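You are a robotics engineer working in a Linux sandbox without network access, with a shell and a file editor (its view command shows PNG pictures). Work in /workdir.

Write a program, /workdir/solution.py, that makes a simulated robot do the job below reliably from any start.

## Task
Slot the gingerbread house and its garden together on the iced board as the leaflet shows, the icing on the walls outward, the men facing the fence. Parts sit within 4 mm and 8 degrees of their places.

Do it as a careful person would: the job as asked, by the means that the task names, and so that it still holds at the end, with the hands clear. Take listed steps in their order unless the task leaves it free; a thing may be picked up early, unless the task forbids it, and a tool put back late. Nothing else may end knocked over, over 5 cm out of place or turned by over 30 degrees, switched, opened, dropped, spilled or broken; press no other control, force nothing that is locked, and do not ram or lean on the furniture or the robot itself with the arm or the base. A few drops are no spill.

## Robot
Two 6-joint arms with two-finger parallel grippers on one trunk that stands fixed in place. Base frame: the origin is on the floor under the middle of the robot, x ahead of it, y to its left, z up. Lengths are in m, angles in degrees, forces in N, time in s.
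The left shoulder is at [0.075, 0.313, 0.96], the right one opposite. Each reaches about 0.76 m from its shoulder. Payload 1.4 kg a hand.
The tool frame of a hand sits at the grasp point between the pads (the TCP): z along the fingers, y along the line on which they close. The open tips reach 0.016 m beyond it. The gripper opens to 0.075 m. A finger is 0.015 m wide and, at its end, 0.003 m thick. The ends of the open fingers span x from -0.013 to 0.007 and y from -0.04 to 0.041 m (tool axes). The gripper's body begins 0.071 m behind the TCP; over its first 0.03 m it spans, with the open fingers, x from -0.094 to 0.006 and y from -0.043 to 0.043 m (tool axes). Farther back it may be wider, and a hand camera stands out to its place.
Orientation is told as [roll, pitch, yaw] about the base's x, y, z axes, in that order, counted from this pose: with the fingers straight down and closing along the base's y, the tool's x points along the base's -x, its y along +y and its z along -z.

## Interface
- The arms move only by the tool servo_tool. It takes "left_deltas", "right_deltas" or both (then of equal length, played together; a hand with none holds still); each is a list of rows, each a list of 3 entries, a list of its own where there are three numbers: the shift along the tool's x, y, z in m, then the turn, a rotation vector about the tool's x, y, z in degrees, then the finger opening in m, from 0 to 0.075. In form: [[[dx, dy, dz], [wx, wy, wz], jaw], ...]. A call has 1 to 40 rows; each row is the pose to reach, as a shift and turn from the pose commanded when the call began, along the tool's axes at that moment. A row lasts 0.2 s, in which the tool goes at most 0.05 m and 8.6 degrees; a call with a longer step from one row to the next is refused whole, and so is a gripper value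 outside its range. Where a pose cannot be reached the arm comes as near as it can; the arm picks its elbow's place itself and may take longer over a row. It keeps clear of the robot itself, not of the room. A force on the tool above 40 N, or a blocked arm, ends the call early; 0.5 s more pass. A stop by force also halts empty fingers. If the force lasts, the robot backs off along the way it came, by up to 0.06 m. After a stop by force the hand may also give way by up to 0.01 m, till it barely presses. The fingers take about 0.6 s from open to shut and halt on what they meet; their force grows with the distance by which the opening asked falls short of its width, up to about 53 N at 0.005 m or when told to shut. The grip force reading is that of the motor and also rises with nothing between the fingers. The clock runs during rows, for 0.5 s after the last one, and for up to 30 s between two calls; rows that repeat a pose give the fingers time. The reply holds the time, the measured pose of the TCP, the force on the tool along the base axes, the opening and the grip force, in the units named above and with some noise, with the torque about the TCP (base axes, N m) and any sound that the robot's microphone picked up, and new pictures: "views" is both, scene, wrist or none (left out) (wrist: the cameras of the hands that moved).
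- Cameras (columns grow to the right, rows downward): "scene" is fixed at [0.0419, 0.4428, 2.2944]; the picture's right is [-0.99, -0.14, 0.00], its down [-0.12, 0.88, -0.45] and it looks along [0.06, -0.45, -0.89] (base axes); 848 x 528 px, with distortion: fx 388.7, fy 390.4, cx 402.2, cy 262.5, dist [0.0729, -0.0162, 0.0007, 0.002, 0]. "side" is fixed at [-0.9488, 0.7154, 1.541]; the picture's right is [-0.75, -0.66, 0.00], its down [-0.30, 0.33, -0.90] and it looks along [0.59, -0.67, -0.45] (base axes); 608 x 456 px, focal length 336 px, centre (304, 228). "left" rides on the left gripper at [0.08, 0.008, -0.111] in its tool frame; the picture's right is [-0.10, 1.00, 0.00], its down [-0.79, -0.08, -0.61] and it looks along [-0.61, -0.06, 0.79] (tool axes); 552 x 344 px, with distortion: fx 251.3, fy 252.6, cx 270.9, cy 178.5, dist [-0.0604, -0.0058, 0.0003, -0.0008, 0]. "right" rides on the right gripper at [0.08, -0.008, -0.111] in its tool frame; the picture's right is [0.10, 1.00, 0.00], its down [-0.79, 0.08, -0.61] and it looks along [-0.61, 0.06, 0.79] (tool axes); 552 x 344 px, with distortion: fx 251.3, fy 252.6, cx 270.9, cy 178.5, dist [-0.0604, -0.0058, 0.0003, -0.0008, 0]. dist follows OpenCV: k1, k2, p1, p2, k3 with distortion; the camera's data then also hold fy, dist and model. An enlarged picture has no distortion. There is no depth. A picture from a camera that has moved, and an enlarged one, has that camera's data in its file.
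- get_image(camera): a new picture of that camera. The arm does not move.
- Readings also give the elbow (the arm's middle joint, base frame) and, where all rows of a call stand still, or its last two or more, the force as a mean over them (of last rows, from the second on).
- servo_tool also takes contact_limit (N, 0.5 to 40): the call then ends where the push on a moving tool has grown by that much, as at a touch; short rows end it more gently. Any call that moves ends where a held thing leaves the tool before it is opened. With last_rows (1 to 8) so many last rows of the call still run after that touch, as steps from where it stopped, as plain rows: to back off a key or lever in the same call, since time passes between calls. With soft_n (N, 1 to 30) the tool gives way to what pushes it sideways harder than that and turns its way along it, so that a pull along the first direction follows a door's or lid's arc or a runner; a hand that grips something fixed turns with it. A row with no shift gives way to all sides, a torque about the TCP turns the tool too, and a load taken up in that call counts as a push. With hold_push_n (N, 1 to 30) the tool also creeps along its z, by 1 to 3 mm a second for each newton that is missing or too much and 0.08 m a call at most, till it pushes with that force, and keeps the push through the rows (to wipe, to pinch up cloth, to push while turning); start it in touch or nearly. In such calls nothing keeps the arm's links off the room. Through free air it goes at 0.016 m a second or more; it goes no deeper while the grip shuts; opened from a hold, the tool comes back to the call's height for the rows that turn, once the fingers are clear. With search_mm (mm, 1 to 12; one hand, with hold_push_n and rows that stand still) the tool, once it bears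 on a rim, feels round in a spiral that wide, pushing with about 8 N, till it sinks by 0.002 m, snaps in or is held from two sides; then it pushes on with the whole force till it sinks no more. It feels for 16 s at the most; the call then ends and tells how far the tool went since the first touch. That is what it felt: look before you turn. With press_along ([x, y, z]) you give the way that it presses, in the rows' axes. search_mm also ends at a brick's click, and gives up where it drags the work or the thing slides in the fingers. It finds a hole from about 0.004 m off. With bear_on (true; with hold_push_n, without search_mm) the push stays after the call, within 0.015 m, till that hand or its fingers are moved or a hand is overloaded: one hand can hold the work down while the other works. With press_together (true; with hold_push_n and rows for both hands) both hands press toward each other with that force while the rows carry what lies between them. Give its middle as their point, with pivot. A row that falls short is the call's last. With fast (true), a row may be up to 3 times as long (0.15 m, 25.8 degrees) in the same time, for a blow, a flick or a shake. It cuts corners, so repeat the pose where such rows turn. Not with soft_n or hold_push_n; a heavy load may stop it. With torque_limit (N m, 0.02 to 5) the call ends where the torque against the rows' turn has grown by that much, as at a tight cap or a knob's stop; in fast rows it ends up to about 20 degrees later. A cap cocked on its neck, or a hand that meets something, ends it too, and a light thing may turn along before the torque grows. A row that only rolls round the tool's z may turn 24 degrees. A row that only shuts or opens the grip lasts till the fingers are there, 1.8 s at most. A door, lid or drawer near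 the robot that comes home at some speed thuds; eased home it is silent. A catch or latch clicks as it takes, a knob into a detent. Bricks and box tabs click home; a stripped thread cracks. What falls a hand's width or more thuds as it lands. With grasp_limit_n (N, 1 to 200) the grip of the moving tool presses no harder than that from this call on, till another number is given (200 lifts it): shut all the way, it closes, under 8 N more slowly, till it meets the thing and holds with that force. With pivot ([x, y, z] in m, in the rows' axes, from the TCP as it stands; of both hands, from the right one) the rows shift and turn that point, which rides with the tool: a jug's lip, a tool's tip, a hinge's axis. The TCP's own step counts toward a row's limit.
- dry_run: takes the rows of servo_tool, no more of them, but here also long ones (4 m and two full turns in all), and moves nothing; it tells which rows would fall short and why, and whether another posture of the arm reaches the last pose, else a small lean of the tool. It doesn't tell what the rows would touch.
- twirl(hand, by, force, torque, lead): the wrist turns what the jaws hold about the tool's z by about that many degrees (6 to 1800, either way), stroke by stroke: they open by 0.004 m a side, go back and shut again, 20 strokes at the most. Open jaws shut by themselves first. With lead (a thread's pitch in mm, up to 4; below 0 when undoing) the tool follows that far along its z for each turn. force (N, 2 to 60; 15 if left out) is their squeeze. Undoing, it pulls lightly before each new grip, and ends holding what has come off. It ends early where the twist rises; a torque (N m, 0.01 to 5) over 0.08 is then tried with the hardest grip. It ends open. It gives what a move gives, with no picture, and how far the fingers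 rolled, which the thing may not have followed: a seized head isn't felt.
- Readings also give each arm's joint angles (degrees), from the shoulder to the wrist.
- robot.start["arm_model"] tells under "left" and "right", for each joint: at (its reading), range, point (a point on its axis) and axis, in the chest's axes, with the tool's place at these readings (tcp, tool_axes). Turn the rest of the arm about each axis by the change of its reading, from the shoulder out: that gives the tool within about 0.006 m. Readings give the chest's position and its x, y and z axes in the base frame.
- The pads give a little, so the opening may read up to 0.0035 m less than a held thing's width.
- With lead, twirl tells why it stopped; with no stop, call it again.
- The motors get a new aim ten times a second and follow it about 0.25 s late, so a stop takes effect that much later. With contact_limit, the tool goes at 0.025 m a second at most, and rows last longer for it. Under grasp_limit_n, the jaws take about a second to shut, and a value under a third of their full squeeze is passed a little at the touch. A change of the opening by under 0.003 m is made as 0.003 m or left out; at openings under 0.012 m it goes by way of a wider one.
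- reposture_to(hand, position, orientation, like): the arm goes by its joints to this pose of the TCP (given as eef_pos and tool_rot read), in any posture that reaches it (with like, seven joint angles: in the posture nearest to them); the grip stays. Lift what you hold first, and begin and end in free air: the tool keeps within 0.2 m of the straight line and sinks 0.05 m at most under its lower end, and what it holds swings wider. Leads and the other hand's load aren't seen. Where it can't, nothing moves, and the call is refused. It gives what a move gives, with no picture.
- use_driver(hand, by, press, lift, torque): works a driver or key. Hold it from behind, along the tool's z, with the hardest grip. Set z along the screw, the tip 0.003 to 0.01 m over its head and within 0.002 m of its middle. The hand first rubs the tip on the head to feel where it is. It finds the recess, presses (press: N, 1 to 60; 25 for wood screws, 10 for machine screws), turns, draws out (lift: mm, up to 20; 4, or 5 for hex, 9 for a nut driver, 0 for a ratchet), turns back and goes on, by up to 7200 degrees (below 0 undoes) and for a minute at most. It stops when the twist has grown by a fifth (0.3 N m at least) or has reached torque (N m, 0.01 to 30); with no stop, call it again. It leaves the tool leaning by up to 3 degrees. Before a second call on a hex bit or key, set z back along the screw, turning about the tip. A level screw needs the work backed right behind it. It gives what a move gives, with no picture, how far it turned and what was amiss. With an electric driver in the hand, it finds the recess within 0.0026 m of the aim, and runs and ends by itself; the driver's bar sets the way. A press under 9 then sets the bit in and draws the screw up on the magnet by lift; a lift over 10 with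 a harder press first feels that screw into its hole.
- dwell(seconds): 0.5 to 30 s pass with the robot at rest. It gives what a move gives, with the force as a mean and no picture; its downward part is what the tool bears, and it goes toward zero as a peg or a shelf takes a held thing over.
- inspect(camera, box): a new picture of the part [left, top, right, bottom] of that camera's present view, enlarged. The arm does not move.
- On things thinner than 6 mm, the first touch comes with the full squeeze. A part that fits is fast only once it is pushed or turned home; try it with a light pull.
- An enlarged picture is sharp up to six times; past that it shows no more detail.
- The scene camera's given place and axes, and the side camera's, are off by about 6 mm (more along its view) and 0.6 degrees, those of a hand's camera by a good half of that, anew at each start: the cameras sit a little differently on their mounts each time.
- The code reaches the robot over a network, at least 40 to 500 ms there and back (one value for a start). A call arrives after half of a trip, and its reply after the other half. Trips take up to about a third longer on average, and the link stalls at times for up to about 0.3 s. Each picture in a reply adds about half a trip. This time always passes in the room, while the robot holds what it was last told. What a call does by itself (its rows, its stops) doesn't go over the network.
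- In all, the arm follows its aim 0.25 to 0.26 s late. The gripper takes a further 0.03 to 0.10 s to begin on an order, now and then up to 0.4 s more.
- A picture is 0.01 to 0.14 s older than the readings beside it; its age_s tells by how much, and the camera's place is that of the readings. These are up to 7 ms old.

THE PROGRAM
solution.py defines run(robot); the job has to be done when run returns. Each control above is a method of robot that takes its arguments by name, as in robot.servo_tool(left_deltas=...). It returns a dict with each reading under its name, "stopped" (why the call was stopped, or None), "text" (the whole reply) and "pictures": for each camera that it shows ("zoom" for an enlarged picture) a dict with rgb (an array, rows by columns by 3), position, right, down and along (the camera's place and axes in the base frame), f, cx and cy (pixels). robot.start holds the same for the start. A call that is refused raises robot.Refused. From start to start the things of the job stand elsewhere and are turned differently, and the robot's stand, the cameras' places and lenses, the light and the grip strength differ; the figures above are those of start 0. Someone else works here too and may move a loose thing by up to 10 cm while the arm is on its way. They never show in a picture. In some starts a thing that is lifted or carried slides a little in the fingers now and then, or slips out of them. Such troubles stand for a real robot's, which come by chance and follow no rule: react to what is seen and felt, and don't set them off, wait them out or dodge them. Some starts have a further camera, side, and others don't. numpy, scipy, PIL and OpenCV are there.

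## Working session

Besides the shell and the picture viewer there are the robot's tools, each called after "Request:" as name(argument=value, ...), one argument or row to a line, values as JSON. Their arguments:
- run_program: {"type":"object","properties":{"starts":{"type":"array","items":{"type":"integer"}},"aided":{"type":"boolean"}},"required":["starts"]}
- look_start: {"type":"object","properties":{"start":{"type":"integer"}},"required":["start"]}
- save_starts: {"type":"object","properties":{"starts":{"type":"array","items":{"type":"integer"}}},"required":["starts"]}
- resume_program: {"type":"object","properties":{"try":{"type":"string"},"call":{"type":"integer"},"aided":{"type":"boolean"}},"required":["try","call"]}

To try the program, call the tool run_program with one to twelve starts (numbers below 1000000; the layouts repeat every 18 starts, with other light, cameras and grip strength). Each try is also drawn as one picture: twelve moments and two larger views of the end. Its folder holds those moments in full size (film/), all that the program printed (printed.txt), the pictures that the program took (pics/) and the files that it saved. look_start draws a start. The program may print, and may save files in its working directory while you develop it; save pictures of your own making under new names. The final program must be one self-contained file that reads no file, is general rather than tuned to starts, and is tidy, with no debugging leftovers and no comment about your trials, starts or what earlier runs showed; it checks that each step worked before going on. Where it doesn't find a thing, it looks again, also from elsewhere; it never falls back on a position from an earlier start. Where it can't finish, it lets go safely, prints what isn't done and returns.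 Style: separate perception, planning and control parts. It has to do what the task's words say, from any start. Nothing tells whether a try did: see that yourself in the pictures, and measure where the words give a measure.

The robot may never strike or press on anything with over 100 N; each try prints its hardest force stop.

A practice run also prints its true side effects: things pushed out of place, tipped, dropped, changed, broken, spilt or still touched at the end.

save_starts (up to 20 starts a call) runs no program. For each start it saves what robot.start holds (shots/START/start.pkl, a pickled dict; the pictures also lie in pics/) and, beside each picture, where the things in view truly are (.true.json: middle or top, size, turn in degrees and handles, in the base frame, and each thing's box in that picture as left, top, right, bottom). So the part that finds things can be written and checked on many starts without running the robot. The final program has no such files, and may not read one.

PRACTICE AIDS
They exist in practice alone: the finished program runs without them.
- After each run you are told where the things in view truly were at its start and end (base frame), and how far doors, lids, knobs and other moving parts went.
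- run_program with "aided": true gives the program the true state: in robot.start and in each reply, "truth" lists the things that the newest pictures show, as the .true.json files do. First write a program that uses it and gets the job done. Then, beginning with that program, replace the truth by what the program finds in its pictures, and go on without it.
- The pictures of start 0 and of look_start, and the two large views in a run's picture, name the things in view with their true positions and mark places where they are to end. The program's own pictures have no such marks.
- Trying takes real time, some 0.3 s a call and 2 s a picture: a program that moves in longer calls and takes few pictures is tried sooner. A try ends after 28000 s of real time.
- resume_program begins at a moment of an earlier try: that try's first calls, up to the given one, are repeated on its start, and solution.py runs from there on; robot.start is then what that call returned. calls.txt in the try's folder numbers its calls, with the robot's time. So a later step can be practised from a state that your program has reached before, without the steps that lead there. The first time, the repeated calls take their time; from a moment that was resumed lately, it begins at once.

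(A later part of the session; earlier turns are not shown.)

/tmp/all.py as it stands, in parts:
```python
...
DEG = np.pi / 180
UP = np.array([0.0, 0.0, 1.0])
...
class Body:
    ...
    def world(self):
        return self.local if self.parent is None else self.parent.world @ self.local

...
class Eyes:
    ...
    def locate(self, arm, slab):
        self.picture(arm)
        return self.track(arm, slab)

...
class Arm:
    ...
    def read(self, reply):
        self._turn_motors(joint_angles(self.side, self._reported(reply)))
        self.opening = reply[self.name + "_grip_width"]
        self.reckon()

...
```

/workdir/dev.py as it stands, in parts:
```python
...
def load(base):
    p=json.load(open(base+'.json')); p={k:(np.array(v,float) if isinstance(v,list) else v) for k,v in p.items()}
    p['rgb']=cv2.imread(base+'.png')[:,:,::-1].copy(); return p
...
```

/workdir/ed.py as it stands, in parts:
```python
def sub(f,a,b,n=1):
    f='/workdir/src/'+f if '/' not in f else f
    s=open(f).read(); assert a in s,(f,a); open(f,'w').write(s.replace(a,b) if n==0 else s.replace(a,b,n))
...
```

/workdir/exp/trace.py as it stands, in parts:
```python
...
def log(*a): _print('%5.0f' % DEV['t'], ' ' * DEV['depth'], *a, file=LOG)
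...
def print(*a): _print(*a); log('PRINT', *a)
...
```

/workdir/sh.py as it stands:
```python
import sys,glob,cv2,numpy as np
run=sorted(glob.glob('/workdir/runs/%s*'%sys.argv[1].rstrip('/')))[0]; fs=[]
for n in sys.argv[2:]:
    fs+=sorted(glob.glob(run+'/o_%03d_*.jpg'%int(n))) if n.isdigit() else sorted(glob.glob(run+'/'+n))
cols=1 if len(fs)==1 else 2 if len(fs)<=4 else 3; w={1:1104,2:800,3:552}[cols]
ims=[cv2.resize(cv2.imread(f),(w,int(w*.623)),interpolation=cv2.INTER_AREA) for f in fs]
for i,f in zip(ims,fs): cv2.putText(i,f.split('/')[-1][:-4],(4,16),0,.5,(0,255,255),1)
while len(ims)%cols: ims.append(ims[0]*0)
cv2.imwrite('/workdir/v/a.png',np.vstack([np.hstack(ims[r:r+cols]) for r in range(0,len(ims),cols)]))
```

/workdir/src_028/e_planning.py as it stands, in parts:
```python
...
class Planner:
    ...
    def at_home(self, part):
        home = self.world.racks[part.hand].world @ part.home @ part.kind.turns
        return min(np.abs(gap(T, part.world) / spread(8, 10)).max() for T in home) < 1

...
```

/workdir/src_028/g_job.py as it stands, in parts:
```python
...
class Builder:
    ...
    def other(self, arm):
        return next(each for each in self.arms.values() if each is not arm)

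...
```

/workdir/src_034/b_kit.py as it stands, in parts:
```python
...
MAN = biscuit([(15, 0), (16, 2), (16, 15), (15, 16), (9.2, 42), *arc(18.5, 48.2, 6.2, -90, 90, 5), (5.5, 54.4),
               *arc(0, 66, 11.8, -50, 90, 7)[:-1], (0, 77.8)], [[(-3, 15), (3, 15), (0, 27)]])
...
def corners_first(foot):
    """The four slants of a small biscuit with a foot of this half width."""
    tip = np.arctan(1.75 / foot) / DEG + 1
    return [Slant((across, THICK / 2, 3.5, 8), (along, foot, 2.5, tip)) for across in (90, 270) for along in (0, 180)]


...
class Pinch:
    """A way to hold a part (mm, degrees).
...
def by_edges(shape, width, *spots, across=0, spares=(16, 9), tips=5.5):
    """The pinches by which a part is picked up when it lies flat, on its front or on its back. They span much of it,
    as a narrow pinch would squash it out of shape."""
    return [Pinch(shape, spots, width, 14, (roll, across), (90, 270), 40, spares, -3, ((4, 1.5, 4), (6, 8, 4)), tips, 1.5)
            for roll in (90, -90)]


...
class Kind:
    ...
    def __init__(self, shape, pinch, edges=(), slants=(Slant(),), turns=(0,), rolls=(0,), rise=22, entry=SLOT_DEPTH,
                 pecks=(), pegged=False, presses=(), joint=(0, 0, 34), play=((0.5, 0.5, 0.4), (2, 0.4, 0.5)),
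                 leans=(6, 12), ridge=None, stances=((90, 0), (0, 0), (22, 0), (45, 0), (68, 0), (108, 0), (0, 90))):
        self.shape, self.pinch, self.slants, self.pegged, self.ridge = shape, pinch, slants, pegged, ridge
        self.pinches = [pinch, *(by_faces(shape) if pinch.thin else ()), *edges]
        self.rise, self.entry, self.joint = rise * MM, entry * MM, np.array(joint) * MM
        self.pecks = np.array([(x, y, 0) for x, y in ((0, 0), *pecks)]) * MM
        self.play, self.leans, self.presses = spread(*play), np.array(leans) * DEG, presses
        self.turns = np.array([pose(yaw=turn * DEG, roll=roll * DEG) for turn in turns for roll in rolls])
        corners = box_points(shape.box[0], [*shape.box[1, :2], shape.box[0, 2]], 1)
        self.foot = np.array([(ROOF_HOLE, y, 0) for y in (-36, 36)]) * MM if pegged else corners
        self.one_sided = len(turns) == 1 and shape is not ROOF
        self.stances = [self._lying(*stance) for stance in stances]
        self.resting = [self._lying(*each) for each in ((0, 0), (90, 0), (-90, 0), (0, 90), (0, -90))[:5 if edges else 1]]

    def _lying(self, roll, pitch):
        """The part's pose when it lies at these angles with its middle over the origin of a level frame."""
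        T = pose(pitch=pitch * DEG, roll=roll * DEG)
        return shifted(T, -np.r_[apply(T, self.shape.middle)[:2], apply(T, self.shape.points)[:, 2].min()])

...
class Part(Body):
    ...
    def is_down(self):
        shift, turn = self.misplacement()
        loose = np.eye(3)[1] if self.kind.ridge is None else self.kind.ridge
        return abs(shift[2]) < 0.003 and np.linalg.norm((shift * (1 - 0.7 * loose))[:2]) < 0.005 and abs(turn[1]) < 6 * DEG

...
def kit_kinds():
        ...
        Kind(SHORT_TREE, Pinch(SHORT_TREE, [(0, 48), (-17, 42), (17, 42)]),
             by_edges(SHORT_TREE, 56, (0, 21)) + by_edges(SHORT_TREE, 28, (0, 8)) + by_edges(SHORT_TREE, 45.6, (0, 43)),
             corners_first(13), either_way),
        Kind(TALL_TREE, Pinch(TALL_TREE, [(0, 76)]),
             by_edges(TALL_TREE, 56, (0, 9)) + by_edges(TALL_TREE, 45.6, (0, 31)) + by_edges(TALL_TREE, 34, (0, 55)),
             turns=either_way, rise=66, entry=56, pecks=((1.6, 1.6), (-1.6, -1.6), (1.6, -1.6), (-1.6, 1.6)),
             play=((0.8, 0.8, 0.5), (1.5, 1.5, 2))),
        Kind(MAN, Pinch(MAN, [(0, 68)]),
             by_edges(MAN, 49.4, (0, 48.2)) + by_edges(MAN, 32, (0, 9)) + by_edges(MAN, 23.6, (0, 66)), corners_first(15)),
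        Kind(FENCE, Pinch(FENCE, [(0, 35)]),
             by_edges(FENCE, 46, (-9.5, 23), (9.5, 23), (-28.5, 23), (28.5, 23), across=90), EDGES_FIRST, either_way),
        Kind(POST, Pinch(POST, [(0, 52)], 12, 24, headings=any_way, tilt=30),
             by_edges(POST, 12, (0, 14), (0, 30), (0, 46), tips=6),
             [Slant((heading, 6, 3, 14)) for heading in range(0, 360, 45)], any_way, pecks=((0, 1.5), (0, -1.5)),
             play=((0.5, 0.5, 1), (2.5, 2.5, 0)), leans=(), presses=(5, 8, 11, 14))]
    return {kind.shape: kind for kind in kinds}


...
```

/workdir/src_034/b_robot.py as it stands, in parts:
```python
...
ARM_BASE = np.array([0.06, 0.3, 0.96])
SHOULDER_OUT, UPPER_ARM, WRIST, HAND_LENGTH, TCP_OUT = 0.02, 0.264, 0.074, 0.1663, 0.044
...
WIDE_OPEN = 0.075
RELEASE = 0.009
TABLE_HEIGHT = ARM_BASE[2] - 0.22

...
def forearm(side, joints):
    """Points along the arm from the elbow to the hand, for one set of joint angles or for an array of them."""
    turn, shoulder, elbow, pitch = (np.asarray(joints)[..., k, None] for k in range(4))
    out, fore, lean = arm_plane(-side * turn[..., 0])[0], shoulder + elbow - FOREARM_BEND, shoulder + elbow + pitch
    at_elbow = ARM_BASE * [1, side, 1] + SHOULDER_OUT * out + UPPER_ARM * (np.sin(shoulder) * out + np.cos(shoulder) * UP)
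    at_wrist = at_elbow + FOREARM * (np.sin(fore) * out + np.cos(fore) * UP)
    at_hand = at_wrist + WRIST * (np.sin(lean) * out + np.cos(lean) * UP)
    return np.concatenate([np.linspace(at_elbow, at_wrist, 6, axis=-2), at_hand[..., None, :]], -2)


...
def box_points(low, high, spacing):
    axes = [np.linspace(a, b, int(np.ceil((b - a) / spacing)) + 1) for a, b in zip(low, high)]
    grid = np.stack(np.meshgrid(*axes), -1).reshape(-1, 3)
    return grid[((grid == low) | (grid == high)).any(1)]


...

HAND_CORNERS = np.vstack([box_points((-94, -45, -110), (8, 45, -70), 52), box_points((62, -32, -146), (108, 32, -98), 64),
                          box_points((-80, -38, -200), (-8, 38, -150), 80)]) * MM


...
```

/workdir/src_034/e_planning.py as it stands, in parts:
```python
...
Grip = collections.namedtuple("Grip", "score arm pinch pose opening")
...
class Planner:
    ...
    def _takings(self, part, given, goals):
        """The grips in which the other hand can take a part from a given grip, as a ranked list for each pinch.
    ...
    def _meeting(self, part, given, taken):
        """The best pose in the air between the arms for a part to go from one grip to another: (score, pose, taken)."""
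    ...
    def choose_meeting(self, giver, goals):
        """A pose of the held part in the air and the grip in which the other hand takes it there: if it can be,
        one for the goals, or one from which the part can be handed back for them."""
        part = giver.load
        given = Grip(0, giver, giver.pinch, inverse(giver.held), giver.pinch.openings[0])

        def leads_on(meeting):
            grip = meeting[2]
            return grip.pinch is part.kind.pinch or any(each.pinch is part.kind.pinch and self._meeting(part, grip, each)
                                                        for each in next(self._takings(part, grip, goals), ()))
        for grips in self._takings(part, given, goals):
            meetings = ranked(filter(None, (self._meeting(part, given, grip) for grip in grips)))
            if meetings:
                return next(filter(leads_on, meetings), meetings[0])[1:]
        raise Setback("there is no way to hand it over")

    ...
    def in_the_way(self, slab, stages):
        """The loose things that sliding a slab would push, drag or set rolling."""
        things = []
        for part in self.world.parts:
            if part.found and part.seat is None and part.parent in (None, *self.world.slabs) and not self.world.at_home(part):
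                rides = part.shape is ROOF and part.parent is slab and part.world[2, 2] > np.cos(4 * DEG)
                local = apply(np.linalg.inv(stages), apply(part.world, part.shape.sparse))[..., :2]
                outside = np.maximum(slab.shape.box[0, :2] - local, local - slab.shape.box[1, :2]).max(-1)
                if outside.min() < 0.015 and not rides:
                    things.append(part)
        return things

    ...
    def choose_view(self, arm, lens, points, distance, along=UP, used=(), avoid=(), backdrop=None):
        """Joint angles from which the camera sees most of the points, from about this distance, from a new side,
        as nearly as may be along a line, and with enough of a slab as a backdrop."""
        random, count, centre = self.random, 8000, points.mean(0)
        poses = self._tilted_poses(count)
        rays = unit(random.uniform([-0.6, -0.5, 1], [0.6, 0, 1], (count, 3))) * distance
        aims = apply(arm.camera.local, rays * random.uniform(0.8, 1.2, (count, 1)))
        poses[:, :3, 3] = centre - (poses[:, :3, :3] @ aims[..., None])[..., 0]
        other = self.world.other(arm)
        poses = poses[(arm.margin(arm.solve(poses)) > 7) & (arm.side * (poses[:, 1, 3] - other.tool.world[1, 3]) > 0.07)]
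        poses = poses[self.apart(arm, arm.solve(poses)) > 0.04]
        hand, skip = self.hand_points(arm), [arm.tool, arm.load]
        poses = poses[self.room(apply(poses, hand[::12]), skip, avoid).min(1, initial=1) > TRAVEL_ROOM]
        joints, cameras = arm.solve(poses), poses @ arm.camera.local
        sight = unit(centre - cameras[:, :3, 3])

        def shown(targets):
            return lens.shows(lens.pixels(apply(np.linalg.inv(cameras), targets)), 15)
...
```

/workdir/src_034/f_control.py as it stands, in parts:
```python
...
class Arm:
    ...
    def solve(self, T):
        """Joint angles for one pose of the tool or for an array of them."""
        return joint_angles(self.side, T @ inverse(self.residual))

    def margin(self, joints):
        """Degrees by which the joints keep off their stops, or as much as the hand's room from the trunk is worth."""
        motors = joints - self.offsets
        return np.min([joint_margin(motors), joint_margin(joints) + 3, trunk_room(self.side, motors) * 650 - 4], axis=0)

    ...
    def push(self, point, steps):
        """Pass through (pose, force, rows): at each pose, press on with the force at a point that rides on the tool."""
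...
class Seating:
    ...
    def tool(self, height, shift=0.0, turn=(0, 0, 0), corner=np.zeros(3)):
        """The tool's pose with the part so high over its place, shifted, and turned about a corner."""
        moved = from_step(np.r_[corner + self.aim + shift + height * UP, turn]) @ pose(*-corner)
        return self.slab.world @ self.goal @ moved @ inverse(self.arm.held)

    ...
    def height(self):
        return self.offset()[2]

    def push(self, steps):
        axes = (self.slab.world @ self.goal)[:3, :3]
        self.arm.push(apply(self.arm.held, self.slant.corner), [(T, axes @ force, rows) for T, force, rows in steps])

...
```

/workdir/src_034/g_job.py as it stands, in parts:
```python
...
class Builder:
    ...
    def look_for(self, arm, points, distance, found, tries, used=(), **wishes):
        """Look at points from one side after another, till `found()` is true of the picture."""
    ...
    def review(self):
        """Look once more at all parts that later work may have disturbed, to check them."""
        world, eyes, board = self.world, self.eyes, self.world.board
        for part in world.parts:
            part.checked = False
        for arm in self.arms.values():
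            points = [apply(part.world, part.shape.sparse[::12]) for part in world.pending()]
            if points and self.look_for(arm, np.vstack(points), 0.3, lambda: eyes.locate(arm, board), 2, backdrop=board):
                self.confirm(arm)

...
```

```bash
cd /workdir && cat src/f_control.py
```

```text
# ======================================================================================
# Control
# ======================================================================================

FRICTION = np.array([0.38, 0.79, 0.9, 0.74, 0.65, 0.68]) * DEG
SAG = np.array([0, 0.11, 0.14, 0.04, 0, 0]) * DEG
BACKLASH = np.array([0.16, 0.07, 0.03, 0.08, 0.1, 0.1]) * DEG
STIFFNESS = np.array([80, 80, 80, 10, 10, 10])
TOUCH_FORCE, SLAB_GRIP_FORCE = 7, 50
# The narrowest opening at which the fingers stop without touching: they hold a biscuit between them as in a cage.
CAGE = 0.0122


class Friction:
    """By how much each joint trails its command. A Kalman filter learns how that differs from the usual: as a part
    that stays the same and as a part that goes with the way in which the joint turns."""

    def __init__(self):
        self.extra, self.covariance = np.zeros((6, 2)), np.array([np.eye(2)] * 6) * (0.15 * DEG) ** 2

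    def lag(self, joints, way):
        """The shoulder and the wrist trail more as they bear more."""
        upper_arm, hand = np.sin(joints[1]), np.sin(joints[1:4].sum())
        band = FRICTION + np.array([0, 0.83 * upper_arm + 0.18 * hand, 0, 0.4 * hand, 0, 0]) * DEG
        return self.extra[:, 0] - SAG + way * (band + self.extra[:, 1])

    def learn(self, way, short):
        """A move in free air has ended so far short of its aim."""
        slopes = np.c_[np.ones(6), way] * (np.abs(way) > 0.99)[:, None]
        self.covariance += np.eye(2) * (0.01 * DEG) ** 2
        shared = (self.covariance @ slopes[..., None])[..., 0]
        variance = np.maximum((shared * slopes).sum(1) + (0.14 * DEG) ** 2, (short / 2.5) ** 2)
        self.extra += shared * (short / variance)[:, None]
        self.covariance -= shared[:, :, None] * shared[:, None] / variance[:, None, None]


class Arm:
    """One arm. Goals are true poses of the tool; joint offsets, backlash and friction are allowed for here."""

    def __init__(self, robot, name):
        self.robot, self.name, self.side = robot, name, SIDES[name]
        self.tool = Body(name + " hand", GRIPPER)
        self.camera = Body("camera", None, CAMERA_MOUNTS[name], self.tool)
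        self.hold = Body("hold", None, None, self.tool)
        self.offsets, self.residual = np.zeros(6), np.eye(4)
        self.play, self.friction = np.zeros(6), Friction()
        self.motors = joint_angles(self.side, self._reported(robot.start))
        self.command, self.jaw, self.squeeze = None, WIDE_OPEN, TOUCH_FORCE
        self.load = self.pinch = self.way_out = None
        self.read(robot.start)

    @property
    def links(self):
        return self.motors - self.play

    @property
    def joints(self):
        return self.links + self.offsets

    @property
    def held(self):
        """The pose of the held part in the tool's frame."""
        return self.hold.local @ self.load.local

    def _reported(self, reply):
        roll, pitch, yaw = np.array(reply[self.name + "_tool_rot"]) * DEG
        return pose(*reply[self.name + "_eef_pos"], yaw, pitch, roll) @ FINGERS_DOWN

    def _turn_motors(self, motors):
        self.play = np.clip(self.play + motors - self.motors, -BACKLASH, BACKLASH)
        self.motors = motors

    def read(self, reply):
        self._turn_motors(joint_angles(self.side, self._reported(reply)))
        self.opening = reply[self.name + "_grip_width"]
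        self.reckon()

    def reckon(self):
        """Set the tool's pose from the joints and from what the last picture showed."""
        self.tool.local = tool_pose(self.side, self.joints) @ self.residual

    def correct(self, T):
        """A picture shows that the tool is at this pose."""
        self.residual = inverse(tool_pose(self.side, self.joints)) @ T
        self.reckon()

    def solve(self, T):
        """Joint angles for one pose of the tool or for an array of them."""
        return joint_angles(self.side, T @ inverse(self.residual))

    def margin(self, joints):
        """Degrees by which the joints keep off their stops, or as much as the hand's room from the trunk is worth."""
        motors = joints - self.offsets
        return np.min([joint_margin(motors), joint_margin(joints) + 3, trunk_room(self.side, motors) * 650 - 4], axis=0)

    def within_range(self, joints):
        return np.clip(joints, *(JOINT_RANGE + [3 * DEG, -3 * DEG] + self.offsets[:, None]).T)

    def _take_command(self):
        """Rows count from the commanded pose, so make that known: command the pose at which the arm is."""
        self.command = self.motors - SAG
        T = tool_pose(self.side, self.command)
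        angles = Rotation.from_matrix((T @ FINGERS_DOWN)[:3, :3]).as_euler("xyz", degrees=True)
        try:
            self.read(self.robot.reposture_to(hand=self.name, position=T[:3, 3].tolist(), orientation=angles.tolist()))
        except self.robot.Refused:
            pass

    def _send(self, commands):
        """Play joint commands, a row each, or more rows where a step is too long for one."""
        if self.command is None:
            self._take_command()
        rows = [self.command]
        for command in np.clip(commands, *(JOINT_RANGE + [0.5 * DEG, -0.5 * DEG]).T):
            step = gap(*tool_pose(self.side, np.array([rows[-1], command])))
            count = 1 + int(max(np.linalg.norm(step[:3]) / 0.044, np.linalg.norm(step[3:]) / (7.6 * DEG)))
            rows += list(np.linspace(rows[-1], command, count + 1)[1:])
        for first in range(1, len(rows), 40):
            origin, *poses = tool_pose(self.side, np.array(rows[first - 1:first + 40]))
            deltas = [[step[:3].tolist(), (step[3:] / DEG).tolist(), self.jaw]
                      for step in (gap(origin, T) for T in poses)]
            try:
                reply = self.robot.servo_tool(**{self.name + "_deltas": deltas}, views="none",
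                                              grasp_limit_n=self.squeeze)
            except self.robot.Refused as refusal:
                self.command = None
                raise Setback(f"the {self.name} arm refused ({refusal})") from None
            if reply["stopped"] or "short" in reply["text"]:
                self.command = None
                self.read(reply)
                raise Setback(f"the {self.name} arm stopped ({reply['stopped'] or 'it fell short'})")
        self.command = rows[-1]
        return reply

    def follow(self, path, free=False):
        """Pass through joint angles, a row each. `free` tells that nothing is touched on the way."""
        way, last, motors, commands = np.zeros(6), self.joints, [], []
        for joints in path:
            way = np.clip(way + (joints - last) / (0.1 * DEG), -1, 1)
            motors.append(joints - self.offsets + BACKLASH * way + self.play * (1 - np.abs(way)))
            commands.append(motors[-1] + self.friction.lag(joints, way))
            last = joints
        reply = self._send(commands + commands[-1:])
        for passed in motors[:-2]:
            self._turn_motors(passed)
        self.read(reply)
        if free:
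            self.friction.learn(way, motors[-1] - self.motors)

    def line(self, goal, pace=0.012, free=False):
        """Go straight to a goal, `pace` metres in a row."""
        start = self.tool.world
        step = gap(start, goal)
        count = 1 + int(max(np.linalg.norm(step[:3]), np.linalg.norm(step[3:]) * 0.12) / pace)
        poses = np.array([start @ from_step(step * k / count) for k in range(1, count + 1)])
        self.follow(self.within_range(self.solve(poses)), free)

    def settle(self, goal, points, tolerance):
        """In free air, bring points that ride on the tool to their places at `goal`."""
        for _ in range(2):
            if np.linalg.norm(apply(goal, points) - apply(self.tool.world, points), axis=1).max() > tolerance:
                self.line(goal, free=True)

    def push(self, point, steps):
        """Pass through (pose, force, rows): at each pose, press on with the force at a point that rides on the tool."""
        path = [self.joints]
        for T, force, rows in steps:
            joints, local = self.solve(T), force @ T[:3, :3]
            bend = np.r_[local, np.cross(point, local)] @ jacobian(self.side, joints) / STIFFNESS
            path += list(np.linspace(path[-1], joints + bend, rows + 1)[1:])
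        self.follow(self.within_range(np.array(path[1:])))

    def drag(self, poses):
        """Take something that slides on the table through poses of the tool, pulling harder where it trails."""
        pull, limit = np.zeros(3), np.array([18, 18, 2.5])
        for number, T in enumerate([*poses, *[poses[-1]] * 5]):
            goal = self.solve(T)
            slopes = (np.kron(np.eye(2), T[:3, :3]) @ jacobian(self.side, goal))[[0, 1, 5]]
            self.follow(np.linspace(self.joints, goal, 5)[1:] + pull @ slopes / STIFFNESS)
            behind = slopes @ (goal - self.joints)
            if (np.abs(behind) > [0.06, 0.06, 30 * DEG]).any():
                raise Setback("it does not slide")
            if number >= len(poses) - 1 and (np.abs(behind) < [0.005, 0.005, 2 * DEG]).all():
                break
            pull = np.clip(pull + 0.9 * np.linalg.solve(slopes / STIFFNESS @ slopes.T, behind), -limit, limit)

    def shut(self, width, squeeze):
        """Shut the fingers softly on something of this width, and only then squeeze it, step by step."""
        self.set_jaw(0)
        if not self.grips(width):
            raise Setback(f"the fingers shut to {self.opening / MM:.0f} mm instead of {width / MM:.0f}")
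        for self.squeeze in np.linspace(TOUCH_FORCE, squeeze, 4)[1:].tolist():
            self.read(self._send([self.command]))

    def grips(self, width):
        return -0.0045 < self.opening - width < 0.002

    def take(self, part, grip, firmly=True):
        """Shut the fingers on a part that they have come to in a grip, or just cage it. It rides on the tool now."""
        target = part.world @ grip.pose
        if firmly:
            self.shut(grip.pinch.width, grip.pinch.squeeze)
        else:
            self.set_jaw(CAGE)
        off = gap(target, self.tool.world) * [1, 0, 1, 0, 1, 0]
        self.load, self.pinch, self.hold.local = part, grip.pinch, np.eye(4)
        part.parent, part.local, part.seat = self.hold, inverse(grip.pose @ from_step(off)), None

    def reach_in(self, target, clear, play, dip=0.0):
        """Come in on a pose from where it is clear, with the finger tips within `play` of their way."""
        tips, way = np.array([[0, 0, 0.01]]), unit(clear)
        self.line(shifted(target, clear), free=True)
        self.settle(shifted(target, clear), tips, play)
        self.way_out = shifted(target, clear)
        for goal in (shifted(target, clear / 2), target):
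            self.line(goal, pace=0.007)
            if (self.tool.world - goal)[:3, 3] @ way > 0.005:
                raise Setback("the fingers have met something")
        self.settle(shifted(target, -dip * way), tips, 0.0018 - dip / 2)

    def back_out(self):
        """Leave a tight place by the way that was kept for it."""
        if self.way_out is not None:
            way_out, self.way_out = self.way_out, None
            self.line(way_out, pace=0.007)

    def rest(self):
        """Stand still, pushing on nothing."""
        self.read(self._send([self.motors - SAG]))

    def set_jaw(self, opening):
        self.rest()
        self.jaw, self.squeeze = float(min(opening, WIDE_OPEN)), TOUCH_FORCE
        for _ in range(5):
            before = self.opening
            self.read(self._send([self.command]))
            if abs(self.opening - opening) < 0.002 or abs(self.opening - before) < 0.0005:
                break


class Seating:
    """Works a held part down into its place. Heights, shifts and forces are in the axes of that place."""

    PRESS, NUDGE = 1.6, 1.8

    def __init__(self, arm, part, slab, goal):
        self.arm, self.part, self.slab, self.goal = arm, part, slab, goal
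        self.slant, self.aim, self.final = Slant(), np.zeros(3), slab.shape is BOARD
        self.slack = 0.003 if self.final else 0.006

    def tool(self, height, shift=0.0, turn=(0, 0, 0), corner=np.zeros(3)):
        """The tool's pose with the part so high over its place, shifted, and turned about a corner."""
        moved = from_step(np.r_[corner + self.aim + shift + height * UP, turn]) @ pose(*-corner)
        return self.slab.world @ self.goal @ moved @ inverse(self.arm.held)

    def slanted(self, slant, height, share=1.0):
        return self.tool(height, -slant.setbacks.sum(0), slant.turn * share, slant.corner)

    def start(self, height):
        return self.slanted(self.slant, height)

    def offset(self):
        """How far the corner that goes first is from its place."""
        return apply(inverse(self.slab.world @ self.goal) @ self.part.world, self.slant.corner) - self.slant.corner

    def height(self):
        return self.offset()[2]

    def push(self, steps):
        axes = (self.slab.world @ self.goal)[:3, :3]
        self.arm.push(apply(self.arm.held, self.slant.corner), [(T, axes @ force, rows) for T, force, rows in steps])

    def sink(self, level, slant, presses=()):
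        """Go down step by step to a height. Returns False if the part sticks above it, also to a light press
        and to these harder ones."""
        step, forces, stage = max(0.0045, self.part.kind.entry / 6), (0, self.PRESS, *presses), 0
        while self.height() > level + 0.002:
            before, force = self.height(), forces[stage]
            height = max(before - (0.002 if force else step), level - 0.001)
            self.push([(self.slanted(slant, height), -force * UP, 2 if force <= self.PRESS else 4)])
            if before - self.height() > min(step, before - level) / 2:
                stage *= force > self.PRESS
            elif force == forces[-1]:
                return False
            else:
                stage += 1
        return True

    def hover(self):
        """Hold the part, slanted, just over its opening. Returns whether it gets there."""
        height = self.part.kind.entry + 0.005
        self.arm.line(self.start(max(height, self.height() - 0.008)), pace=0.008)
        if not self.sink(height + 0.002, self.slant):
            return False
        self.arm.settle(self.start(height), apply(self.arm.held, self.part.kind.foot), 0.003)
        return True

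    def enter(self):
        """Set the low corner into the opening, slide it up to the sides, and set the part upright."""
        slant, level = self.slant, self.part.kind.entry
        shift, down = -slant.setbacks.sum(0), -self.PRESS * UP
        steps = [(self.start(level - 0.002), 0 * UP, 3), (self.start(level - 0.002), down / 2, 1)]
        for way, setback in zip(slant.ways, slant.setbacks):
            shift = shift + setback + way * MM
            T = self.tool(level - 0.0025, shift, slant.turn, slant.corner)
            steps += [(T, self.NUDGE * way + down / 2, 4), (T, self.NUDGE * way + down / 2, 1),
                      (T, 0.3 * self.NUDGE * way + down, 2)]
        upright = self.tool(level - 0.004, shift, corner=slant.corner)
        self.push(steps + [(upright, 0.3 * self.NUDGE * slant.ways.sum(0) + down, 4)])

    def allow_for_slide(self):
        """A part that meets something just above its opening has slid down in the fingers by so much.
        Returns False if it is too high for that."""
        above = self.height() - self.part.kind.entry
        if 0.003 < above < 0.016:
            down = -above * (self.slab.world @ self.goal)[:3, 2] @ self.arm.tool.world[:3, :3]
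            self.arm.hold.local = shifted(self.arm.hold.local, down)
        return above < 0.016

    def sweep(self, way):
        """A part has come to lie on top of its pegs. Set it down well to one side and slide it across under a light
        press: the pegs go along as far as their play lets them, and then it finds them."""
        way = way * np.copysign(1, self.offset() @ way)
        self.arm.line(self.tool(self.part.kind.entry + 0.005, self.offset() * [1, 1, 0]), pace=0.005)
        self.aim = -0.006 * way
        if self.hover():
            self.sink(0, Slant())
            for reach in np.arange(-2, 15, 4) * MM:
                if self.height() < self.slack or self.offset() @ way < reach - 0.011:
                    break
                self.push([(self.tool(self.height() - 0.002, reach * way - self.aim), self.PRESS * (0.4 * way - UP), 5)])
            self.aim = -0.0015 * way
            self.arm.line(self.tool(self.height()), pace=0.003)
            self.sink(0, Slant())

    def work_home(self):
        """Bring the part in; where it sticks, lift it a little and try beside that spot. Returns whether it is home."""
        kind, slides = self.part.kind, len(self.slant.ways) > 0
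        lead = self.final * self.part.follows() @ self.goal[:3, :3] * [1, 1, 0]
        for self.aim in lead + kind.pecks:
            if self.height() < kind.entry - 0.009:
                self.arm.line(self.tool(self.height() + 0.006), pace=0.004)
            elif not (self.hover() or slides and self.allow_for_slide() and self.hover()):
                return False
            elif slides:
                self.enter()
            self.sink(0, Slant(), kind.presses if self.height() < kind.entry + 0.002 else ())
            if self.height() < self.slack:
                return True
        if kind.pegged and self.final:
            self.sweep(kind.ridge)
        return self.height() < self.slack

    def lies_home(self):
        """Whether all of the part's foot is down in its place."""
        foot = self.part.kind.foot
        off = apply(inverse(self.slab.world @ self.goal) @ self.part.world, foot) - foot
        return off[:, 2].max() < self.slack + 0.0005 and np.abs(off).max() < 0.008

    def set_straight(self):
        """Bring the top of a part that is home to where it belongs, and with it the parts that it rests on. As these
        have play, go a little past that."""
        self.aim, self.slant = np.zeros(3), Slant()
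        height = self.height()
        off = (self.arm.tool.world - self.tool(height))[:3, 3] @ (self.slab.world @ self.goal)[:3, :3] * [1, 1, 0]
        self.aim = -off / max(4, np.linalg.norm(off) / 0.002)
        for _ in range(3):
            if np.linalg.norm((self.tool(self.height()) - self.arm.tool.world)[:3, 3]) > 0.0013:
                self.arm.line(self.tool(height), pace=0.003)
```

```bash
cd /workdir && awk '{ if (length($0)>120) print FILENAME":"FNR": "length($0) }' src/*.py; cat src/[a-y]_*.py > /tmp/all.py; python - <<'E'
import ast,re,collections
src=open('/tmp/all.py').read(); t=ast.parse(src)
names=collections.Counter(re.findall(r'[A-Za-z_]\w*',src))
defs=set()
for n in ast.walk(t):
    if isinstance(n,(ast.FunctionDef,ast.ClassDef)): defs.add(n.name)
    if isinstance(n,ast.Name) and isinstance(n.ctx,ast.Store): defs.add(n.id)
    if isinstance(n,ast.Attribute) and isinstance(n.ctx,ast.Store): defs.add(n.attr)
    if isinstance(n,ast.arg): defs.add(n.arg)
    if isinstance(n,ast.alias): defs.add(n.asname or n.name.split('.')[0])
print('once:',sorted(d for d in defs if names[d]<2))
# attributes stored but never loaded
st={n.attr for n in ast.walk(t) if isinstance(n,ast.Attribute) and isinstance(n.ctx,ast.Store)}
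ld={n.attr for n in ast.walk(t) if isinstance(n,ast.Attribute) and isinstance(n.ctx,ast.Load)}
print('attr never read:',st-ld)
for f in ast.walk(t):
    if isinstance(f,ast.FunctionDef):
        s={n.id for n in ast.walk(f) if isinstance(n,ast.Name) and isinstance(n.ctx,ast.Store)}|{a.arg for a in f.args.args}
        l={n.id for n in ast.walk(f) if isinstance(n,ast.Name) and isinstance(n.ctx,ast.Load)}
        u=s-l-{'_','self'}
        if u: print(f.name,u)
top={n.id for s in t.body if isinstance(s,ast.Assign) for n in ast.walk(s) if isinstance(n,ast.Name) and isinstance(n.ctx,ast.Store)}
l={n.id for n in ast.walk(t) if isinstance(n,ast.Name) and isinstance(n.ctx,ast.Load)}
print('top unused',top-l)
fn={n.name for n in ast.walk(t) if isinstance(n,ast.FunctionDef)}
print('fn unused',fn-l-ld)
E
```

```text
src/b_kit.py:158: 122
src/b_kit.py:199: 122
src/b_kit.py:255: 123
src/b_kit.py:290: 123
src/b_robot.py:51: 122
src/b_robot.py:137: 122
src/e_planning.py:211: 121
src/e_planning.py:311: 126
src/e_planning.py:364: 121
src/f_control.py:333: 121
src/g_job.py:440: 121
once: ['RELEASE']
attr never read: set()
top unused {'RELEASE'}
fn unused set()
```

```bash
cd /workdir && cat > /tmp/e1.py <<'E'
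from ed import *
sub('src/b_robot.py','RELEASE = 0.009\n','')
sub('src/b_kit.py','''    return [Pinch(shape, spots, width, 14, (roll, across), (90, 270), 40, spares, -3, ((4, 1.5, 4), (6, 8, 4)), tips, 1.5)
            for roll in (90, -90)]''','''    slip = (4, 1.5, 4), (6, 8, 4)
    return [Pinch(shape, spots, width, 14, (roll, across), (90, 270), 40, spares, -3, slip, tips, 1.5)
            for roll in (90, -90)]''')
sub('src/b_kit.py','''        self.resting = [self._lying(*each) for each in ((0, 0), (90, 0), (-90, 0), (0, 90), (0, -90))[:5 if edges else 1]]''',
'''        level = ((0, 0), (90, 0), (-90, 0), (0, 90), (0, -90)) if edges else ((0, 0),)
        self.resting = [self._lying(*stance) for stance in level]''')
sub('src/b_kit.py','''        return abs(shift[2]) < 0.003 and np.linalg.norm((shift * (1 - 0.7 * loose))[:2]) < 0.005 and abs(turn[1]) < 6 * DEG''',
'''        aside = np.linalg.norm((shift * (1 - 0.7 * loose))[:2])
        return abs(shift[2]) < 0.003 and aside < 0.005 and abs(turn[1]) < 6 * DEG''')
sub('src/b_kit.py','''             by_edges(MAN, 49.4, (0, 48.2)) + by_edges(MAN, 32, (0, 9)) + by_edges(MAN, 23.6, (0, 66)), corners_first(15)),''',
'''             by_edges(MAN, 49.4, (0, 48.2)) + by_edges(MAN, 32, (0, 9)) + by_edges(MAN, 23.6, (0, 66)),
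             corners_first(15)),''')
sub('src/b_robot.py','''    at_elbow = ARM_BASE * [1, side, 1] + SHOULDER_OUT * out + UPPER_ARM * (np.sin(shoulder) * out + np.cos(shoulder) * UP)''',
'''    at_shoulder = ARM_BASE * [1, side, 1] + SHOULDER_OUT * out
    at_elbow = at_shoulder + UPPER_ARM * (np.sin(shoulder) * out + np.cos(shoulder) * UP)''')
sub('src/b_robot.py','''HAND_CORNERS = np.vstack([box_points((-94, -45, -110), (8, 45, -70), 52), box_points((62, -32, -146), (108, 32, -98), 64),
                          box_points''','''HAND_CORNERS = np.vstack([box_points((-94, -45, -110), (8, 45, -70), 52),
                          box_points((62, -32, -146), (108, 32, -98), 64),
                          box_points''')
sub('src/e_planning.py','''            return grip.pinch is part.kind.pinch or any(each.pinch is part.kind.pinch and self._meeting(part, grip, each)
                                                        for each in next(self._takings(part, grip, goals), ()))''',
'''            return grip.pinch is own or any(each.pinch is own and self._meeting(part, grip, each)
                                            for each in next(self._takings(part, grip, goals), ()))''')
sub('src/e_planning.py','''        part = giver.load
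        given = Grip(''','''        part, own = giver.load, giver.load.kind.pinch
        given = Grip(''')
sub('src/e_planning.py','''        things = []
        for part in self.world.parts:
            if part.found and part.seat is None and part.parent in (None, *self.world.slabs) and not self.world.at_home(part):''',
'''        world, things = self.world, []
        for part in world.parts:
            if part.found and part.seat is None and part.parent in (None, *world.slabs) and not world.at_home(part):''')
sub('src/e_planning.py','''        poses = poses[(arm.margin(arm.solve(poses)) > 7) & (arm.side * (poses[:, 1, 3] - other.tool.world[1, 3]) > 0.07)]''',
'''        on_own_side = arm.side * (poses[:, 1, 3] - other.tool.world[1, 3]) > 0.07
        poses = poses[(arm.margin(arm.solve(poses)) > 7) & on_own_side]''')
sub('src/f_control.py','''                self.push([(self.tool(self.height() - 0.002, reach * way - self.aim), self.PRESS * (0.4 * way - UP), 5)])''',
'''                onward = self.tool(self.height() - 0.002, reach * way - self.aim)
                self.push([(onward, self.PRESS * (0.4 * way - UP), 5)])''')
sub('src/g_job.py','''            if points and self.look_for(arm, np.vstack(points), 0.3, lambda: eyes.locate(arm, board), 2, backdrop=board):''',
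'''            if points and self.look_for(arm, np.vstack(points), 0.3, lambda: eyes.locate(arm, board), 2,
                                        backdrop=board):''')
E
PYTHONPATH=. python /tmp/e1.py; awk '{ if (length($0)>120) print FILENAME":"FNR": "length($0) }' src/*.py; diff -r src src_034 | wc -l
for k in 200 201 202 203 204 205 206 209 211 212 214 215; do echo -n "$k: "; ls runs/034_start$k | grep -i -E '^o_.*ridge' | tail -2 | tr '\n' ' '; echo; done; ls runs/034_start200 | grep -v '^o_' 
```

```text
70
200: 
201: 
202: 
203: 
204: 
205: 
206: 
209: 
211: 
212: 
214: 
215: 
calls.txt
film
film.png
joints.pkl
log.txt
pics
printed.txt
snaps.pkl
solution.py
```

```bash
cd /workdir && grep -n -i 'ridge' runs/034_start200/log.txt | cut -c1-165 | head -80
```

```text
29:   96  > find ridge stick
32:  100    refit_loose right ridge stick False 0.04,0.07,0.07,0.07,0.07,0.37,0.17,0.07,0.07,0.17 mid [0. 0. 0.] yaw 0 up [  0.   0. 100.] #11 
33:  100   find_loose right ridge stick False  0.000 0.000 0.0 z0.000 #12 (3.6s)
36:  110    refit_loose right ridge stick False 0.07,0.07,0.07,0.07,0.07,0.07,0.07,0.07,0.07,0.07 mid [0. 0. 0.] yaw 0 up [  0.   0. 100.] #13 
37:  110   find_loose right ridge stick False  0.000 0.000 0.0 z0.000 #14 (3.6s)
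40:  117    refit_loose right ridge stick True 0.82,0.79,0.75,0.76,0.39,0.96 mid [209.9 -64.3 752.3] yaw -129 up [ -0.  -0. 100.] #15 
41:  117   find_loose right ridge stick True  0.210 -0.064 -129.3 z0.752 #16 (2.0s)
44:  123   refit_loose right ridge stick True 0.93 mid [211.9 -62.2 751.9] yaw -129 up [  0.   0. 100.] #17 
45:  123  find ridge stick done (11.7s)
57:  150   > carry ridge stick right rack
58:  150    > grasp ridge stick
59:  150     > grasp ridge stick
62:  158      refit_loose right ridge stick True 1.00 mid [212.2 -61.9 750.1] yaw -129 up [  0.  -0. 100.] #18 
68:  177     align right left ridge stick board True 0.91 hold [-0.1 0.1 -1.5 -0.1 0.1 0.4]  #19 #20 
70:  186     align right ridge stick right rack True 0.85 hold [-0.1 0.2 -1.5 -0.2 0.2 0.4]  #21  
76:  190   PRINT ridge stick: it does not go in
78:  192   > carry ridge stick right rack
82:  200     align right left ridge stick board True 0.93 hold [0.1 0.1 -1.9 -0.2 -0.0 0.4]  #22 #23 
85:  209     align right ridge stick right rack True 0.90 hold [0.1 0.1 -1.8 -0.3 0.0 0.4]  #25  (1.8s)
91:  214   PRINT ridge stick: it does not go in
93:  216   > carry ridge stick right rack
97:  224     align right left ridge stick board True 0.93 hold [0.1 0.1 -1.6 -0.3 0.1 0.4]  #26 #27 
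100:  233     align right ridge stick right rack True 0.89 hold [0.1 0.1 -1.6 -0.3 0.1 0.4]  #29  (1.8s)
106:  239   PRINT ridge stick: it does not go in
108:  241   > carry ridge stick right rack
112:  249     align right left ridge stick board True 0.92 hold [0.2 0.1 -1.7 -0.2 0.0 0.4]  #30 #31 
115:  258     align right ridge stick right rack True 0.85 hold [0.2 0.1 -1.8 -0.2 0.0 0.4]  #33  (1.7s)
121:  263   PRINT ridge stick: it does not go in
479:  898  > advance ridge stick
480:  898   > find ridge stick
483:  904     refit_loose right ridge stick True 0.84,0.84,0.68,0.82,0.45,0.94,0.94,0.95 mid [ 318.4 -268.1  766. ] yaw -126 up [  0.   0. 100.] #85 
484:  904    find_loose right ridge stick True  0.318 -0.268 -126.4 z0.766 #86 (2.2s)
487:  910    refit_loose right ridge stick True 0.91 mid [ 316.6 -271.5  766.2] yaw -126 up [ -0.   0. 100.] #87 
488:  910   find ridge stick done (3.5s)
489:  910   > carry ridge stick board
490:  910    > grasp ridge stick
491:  910     > grasp ridge stick
494:  917      refit_loose right ridge stick True 0.90 mid [ 318.9 -267.5  766.1] yaw -127 up [  0.   0. 100.] #88 
501:  938     align right left ridge stick board True 0.84 hold [0.2 0.2 -0.3 0.1 -0.0 0.5] [0.9 0.6 0.2 -0.1 -0.0 -0.0] [1.2 -0.6 0.3 0.1 -0.0 -0.1] #90 #91 (2.5s)
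510:  949   carry ridge stick board done (5.0s)
514:  949   examine left ridge stick 0.96 [-0.4 -0.2 -0.6 -0.0 -0.1 0.0] sits #94 
515:  949  advance ridge stick checked (9.4s)
806: 1476   examine left ridge stick 0.95 [0.8 -1.0 -0.0 0.0 -0.3 -0.0] sits #139 
```

```bash
cd /workdir && awk '$1>=85 && $1<=300' runs/034_start200/log.txt | grep -v -E '^ *[0-9]+ +(choose_view|track|set_jaw|> grasp) ' | cut -c1-170 | head -90; python sh.py 034_start200 11 18 21 139
```

```text
   96   refit_loose right right roof True 0.91 mid [ 227.1 -344.4  775.5] yaw 13 up [  0.   -0.1 100. ] #10 
   96  find right roof done (22.4s)
   96  > find ridge stick
  100    refit_loose right ridge stick False 0.04,0.07,0.07,0.07,0.07,0.37,0.17,0.07,0.07,0.17 mid [0. 0. 0.] yaw 0 up [  0.   0. 100.] #11 
  100   find_loose right ridge stick False  0.000 0.000 0.0 z0.000 #12 (3.6s)
  110    refit_loose right ridge stick False 0.07,0.07,0.07,0.07,0.07,0.07,0.07,0.07,0.07,0.07 mid [0. 0. 0.] yaw 0 up [  0.   0. 100.] #13 
  110   find_loose right ridge stick False  0.000 0.000 0.0 z0.000 #14 (3.6s)
  117    refit_loose right ridge stick True 0.82,0.79,0.75,0.76,0.39,0.96 mid [209.9 -64.3 752.3] yaw -129 up [ -0.  -0. 100.] #15 
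  117   find_loose right ridge stick True  0.210 -0.064 -129.3 z0.752 #16 (2.0s)
  123   refit_loose right ridge stick True 0.93 mid [211.9 -62.2 751.9] yaw -129 up [  0.   0. 100.] #17 
  123  find ridge stick done (11.7s)
  123  > slide right rack
  123    from 0.446 -0.307 -79.0 to [ 445.6 -330. ]
  123   choose_handle right rack right [  -5. -115.   24.] lean 0 n 3 
  142   shut  5.7 
  150  slide right rack 0.446 -0.323 -79.5 
  150  > slide board
  150    from 0.401 0.043 -84.2 to [368.   13.3]
  150   > carry ridge stick right rack
  150       grip right std score -0.3 lean 15 open 36 ()
  158      refit_loose right ridge stick True 1.00 mid [212.2 -61.9 750.1] yaw -129 up [  0.  -0. 100.] #18 
  169      shut  11.2 
  177     align right left ridge stick board True 0.91 hold [-0.1 0.1 -1.5 -0.1 0.1 0.4]  #19 #20 
  186     align right ridge stick right rack True 0.85 hold [-0.1 0.2 -1.5 -0.2 0.2 0.4]  #21  
  186    > work_home 
  188     line  [0.0 0.8 22.1 -0.0 -0.1 -0.2] 
  189     push  [-0.8 0.7 19.9 -0.1 0.1 -0.1] 
  190     push  [-2.8 -0.2 18.4 -0.3 0.6 0.0] 
  190    work_home  False 
  190   PRINT ridge stick: it does not go in
  192    line  [-4.1 0.3 23.4 0.1 0.5 0.1] 
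  192   > carry ridge stick right rack
  200     align right left ridge stick board True 0.93 hold [0.1 0.1 -1.9 -0.2 -0.0 0.4]  #22 #23 
  209       find right right rack False 0.79,0.79,0.80,0.32,0.18,0.14,0.42,0.25,0.16 0.446 -0.323 -79.6 [ 0.9 -0.4 -0.2 -0.2  1.   0.5] #24 (1.3s)
  209     align right ridge stick right rack True 0.90 hold [0.1 0.1 -1.8 -0.3 0.0 0.4]  #25  (1.8s)
  209    > work_home 
  212     line  [-1.1 1.3 22.2 0.4 0.1 0.2] 
  213     push  [-1.5 -1.3 21.2 -0.4 0.2 -0.1] 
  214     push  [-4.3 -0.5 19.1 -0.3 1.0 0.1] 
  214    work_home  False 
  214   PRINT ridge stick: it does not go in
  216    line  [-2.4 -0.2 24.2 0.1 0.6 0.0] 
  216   > carry ridge stick right rack
  224     align right left ridge stick board True 0.93 hold [0.1 0.1 -1.6 -0.3 0.1 0.4]  #26 #27 
  233       find right right rack False 0.77,0.79,0.77,0.27,0.18,0.21,0.44,0.77,0.37 0.446 -0.323 -79.5 [ 1.  -0.4 -0.1 -0.3  1.1  0.5] #28 (1.3s)
  233     align right ridge stick right rack True 0.89 hold [0.1 0.1 -1.6 -0.3 0.1 0.4]  #29  (1.8s)
  233    > work_home 
  236     line  [-1.0 0.2 21.0 -0.3 0.2 -0.3] 
  238     push  [-1.4 0.4 20.2 -0.2 0.3 -0.2] 
  239     push  [-3.1 0.1 19.2 -0.2 0.7 -0.1] 
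  239    work_home  False 
  239   PRINT ridge stick: it does not go in
  241    line  [-0.5 0.3 23.8 0.1 0.1 -0.2] 
  241   > carry ridge stick right rack
  249     align right left ridge stick board True 0.92 hold [0.2 0.1 -1.7 -0.2 0.0 0.4]  #30 #31 
  258       find right right rack False 0.80,0.78,0.76,0.42,0.30,0.33,0.22,0.59,0.17 0.446 -0.322 -79.5 [ 1.  -0.4 -0.1 -0.3  1.1  0.5] #32 (1.2s)
  258     align right ridge stick right rack True 0.85 hold [0.2 0.1 -1.8 -0.2 0.0 0.4]  #33  (1.7s)
  258    > work_home 
  261     line  [-2.0 -0.3 20.9 0.0 0.3 -0.4] 
  262     push  [-2.7 -0.0 19.7 0.0 0.6 -0.1] 
  263     push  [-3.4 0.2 19.0 -0.0 0.8 0.0] 
  263    work_home  False 
  263   PRINT ridge stick: it does not go in
  265    line  [-4.6 -0.1 23.0 0.1 0.6 0.0] 
  277   choose_handle board left [-40.  40.   7.] lean 0 n 6 
  296   shut  64.1 
```

View /workdir/v/a.png

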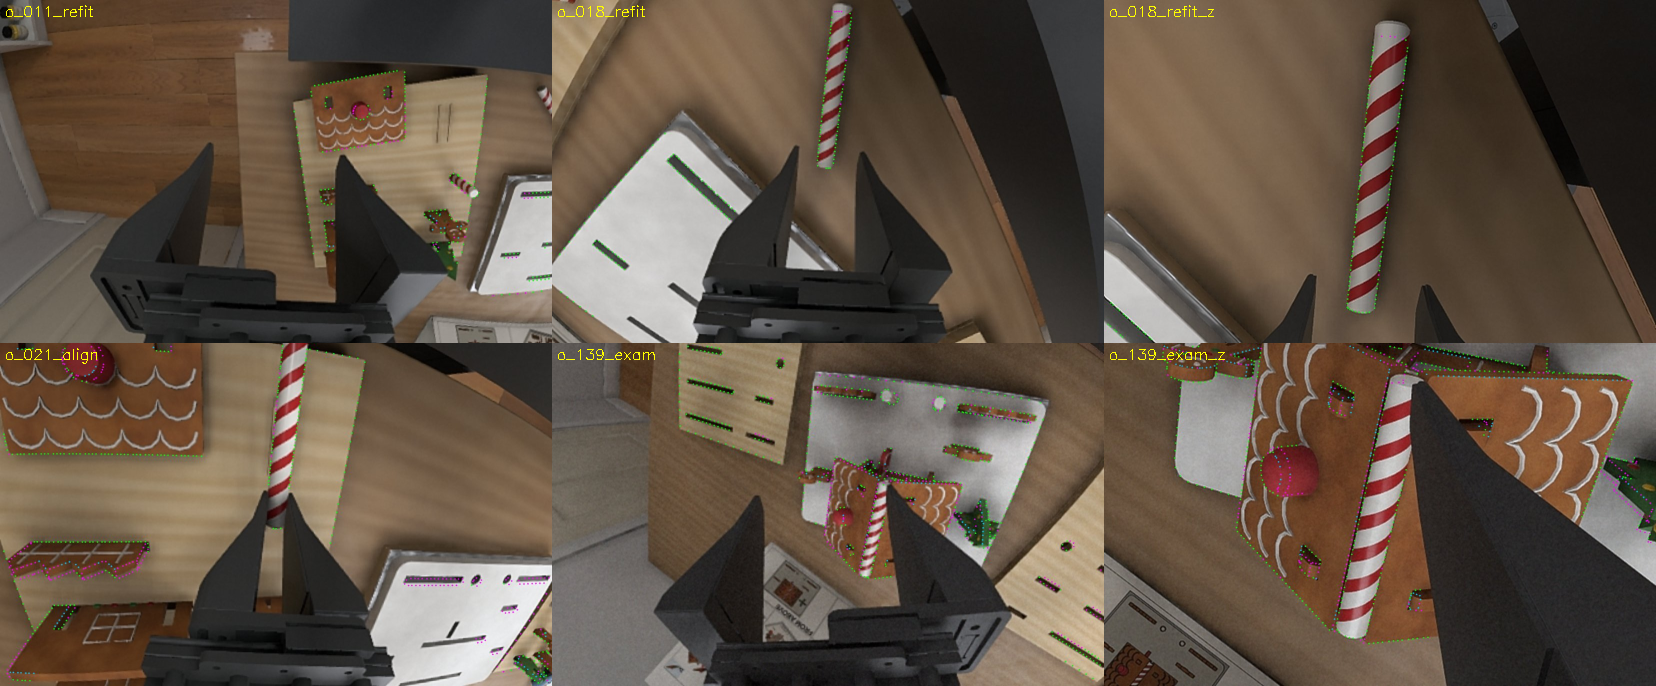

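```bash
cd /workdir && cat > exp/ridge.py <<'E'
import sys,glob,re,cv2,numpy as np
ims=[]
for run in sorted(glob.glob('/workdir/runs/%s_*'%sys.argv[1])):
    l=[x for x in open(run+'/log.txt') if 'examine' in x and 'ridge' in x][-1]
    n=int(re.findall(r'#(\d+)',l)[-1]); f=sorted(glob.glob(run+'/o_%03d_*.jpg'%n))[-1]
    print(run[-8:],l.strip()[:100])
    im=cv2.resize(cv2.imread(f),(420,262),interpolation=cv2.INTER_AREA); cv2.putText(im,run[-8:],(4,16),0,.5,(0,255,255),1); ims.append(im)
while len(ims)%4: ims.append(ims[0]*0)
cv2.imwrite('/workdir/v/a.png',np.vstack([np.hstack(ims[r:r+4]) for r in range(0,len(ims),4)]))
E
python exp/ridge.py 034
```

```text
start200 1476   examine left ridge stick 0.95 [0.8 -1.0 -0.0 0.0 -0.3 -0.0] sits #139
start201 1174   examine left ridge stick 0.93 [0.1 0.4 -0.3 -0.0 0.1 -0.1] sits #104
start202 1245   examine right ridge stick 0.94 [0.8 0.7 2.4 -0.0 -0.2 -0.1] sits #115
start203 1630   examine left ridge stick 0.91 [-0.4 1.1 -1.0 0.0 -0.2 -0.6] sits #123
start204 1458   examine left ridge stick 0.87 [0.1 1.6 -0.9 0.0 -0.4 -0.0] sits #130
start205 1385   examine left ridge stick 0.94 [-1.0 1.2 0.4 -0.0 -0.2 0.0] sits #123
start206 1620   examine right ridge stick 0.92 [-1.5 0.3 1.7 0.0 0.1 0.0] sits #174
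start209 1677   examine left ridge stick 0.90 [-0.1 1.1 -1.2 -0.0 -0.1 -0.2] sits #173
start211 1431   examine left ridge stick 0.96 [0.6 0.6 0.7 0.0 -0.7 0.3] sits #114
start212 1150   examine left ridge stick 0.94 [-2.6 1.1 0.1 -0.0 -0.3 -0.1] sits #99
start214 1537   examine left ridge stick 0.92 [1.8 0.9 0.2 -0.0 -0.1 0.3] sits #114
start215 1410   examine left ridge stick 0.93 [0.8 1.6 0.9 0.0 -0.2 -0.4] sits #110
```

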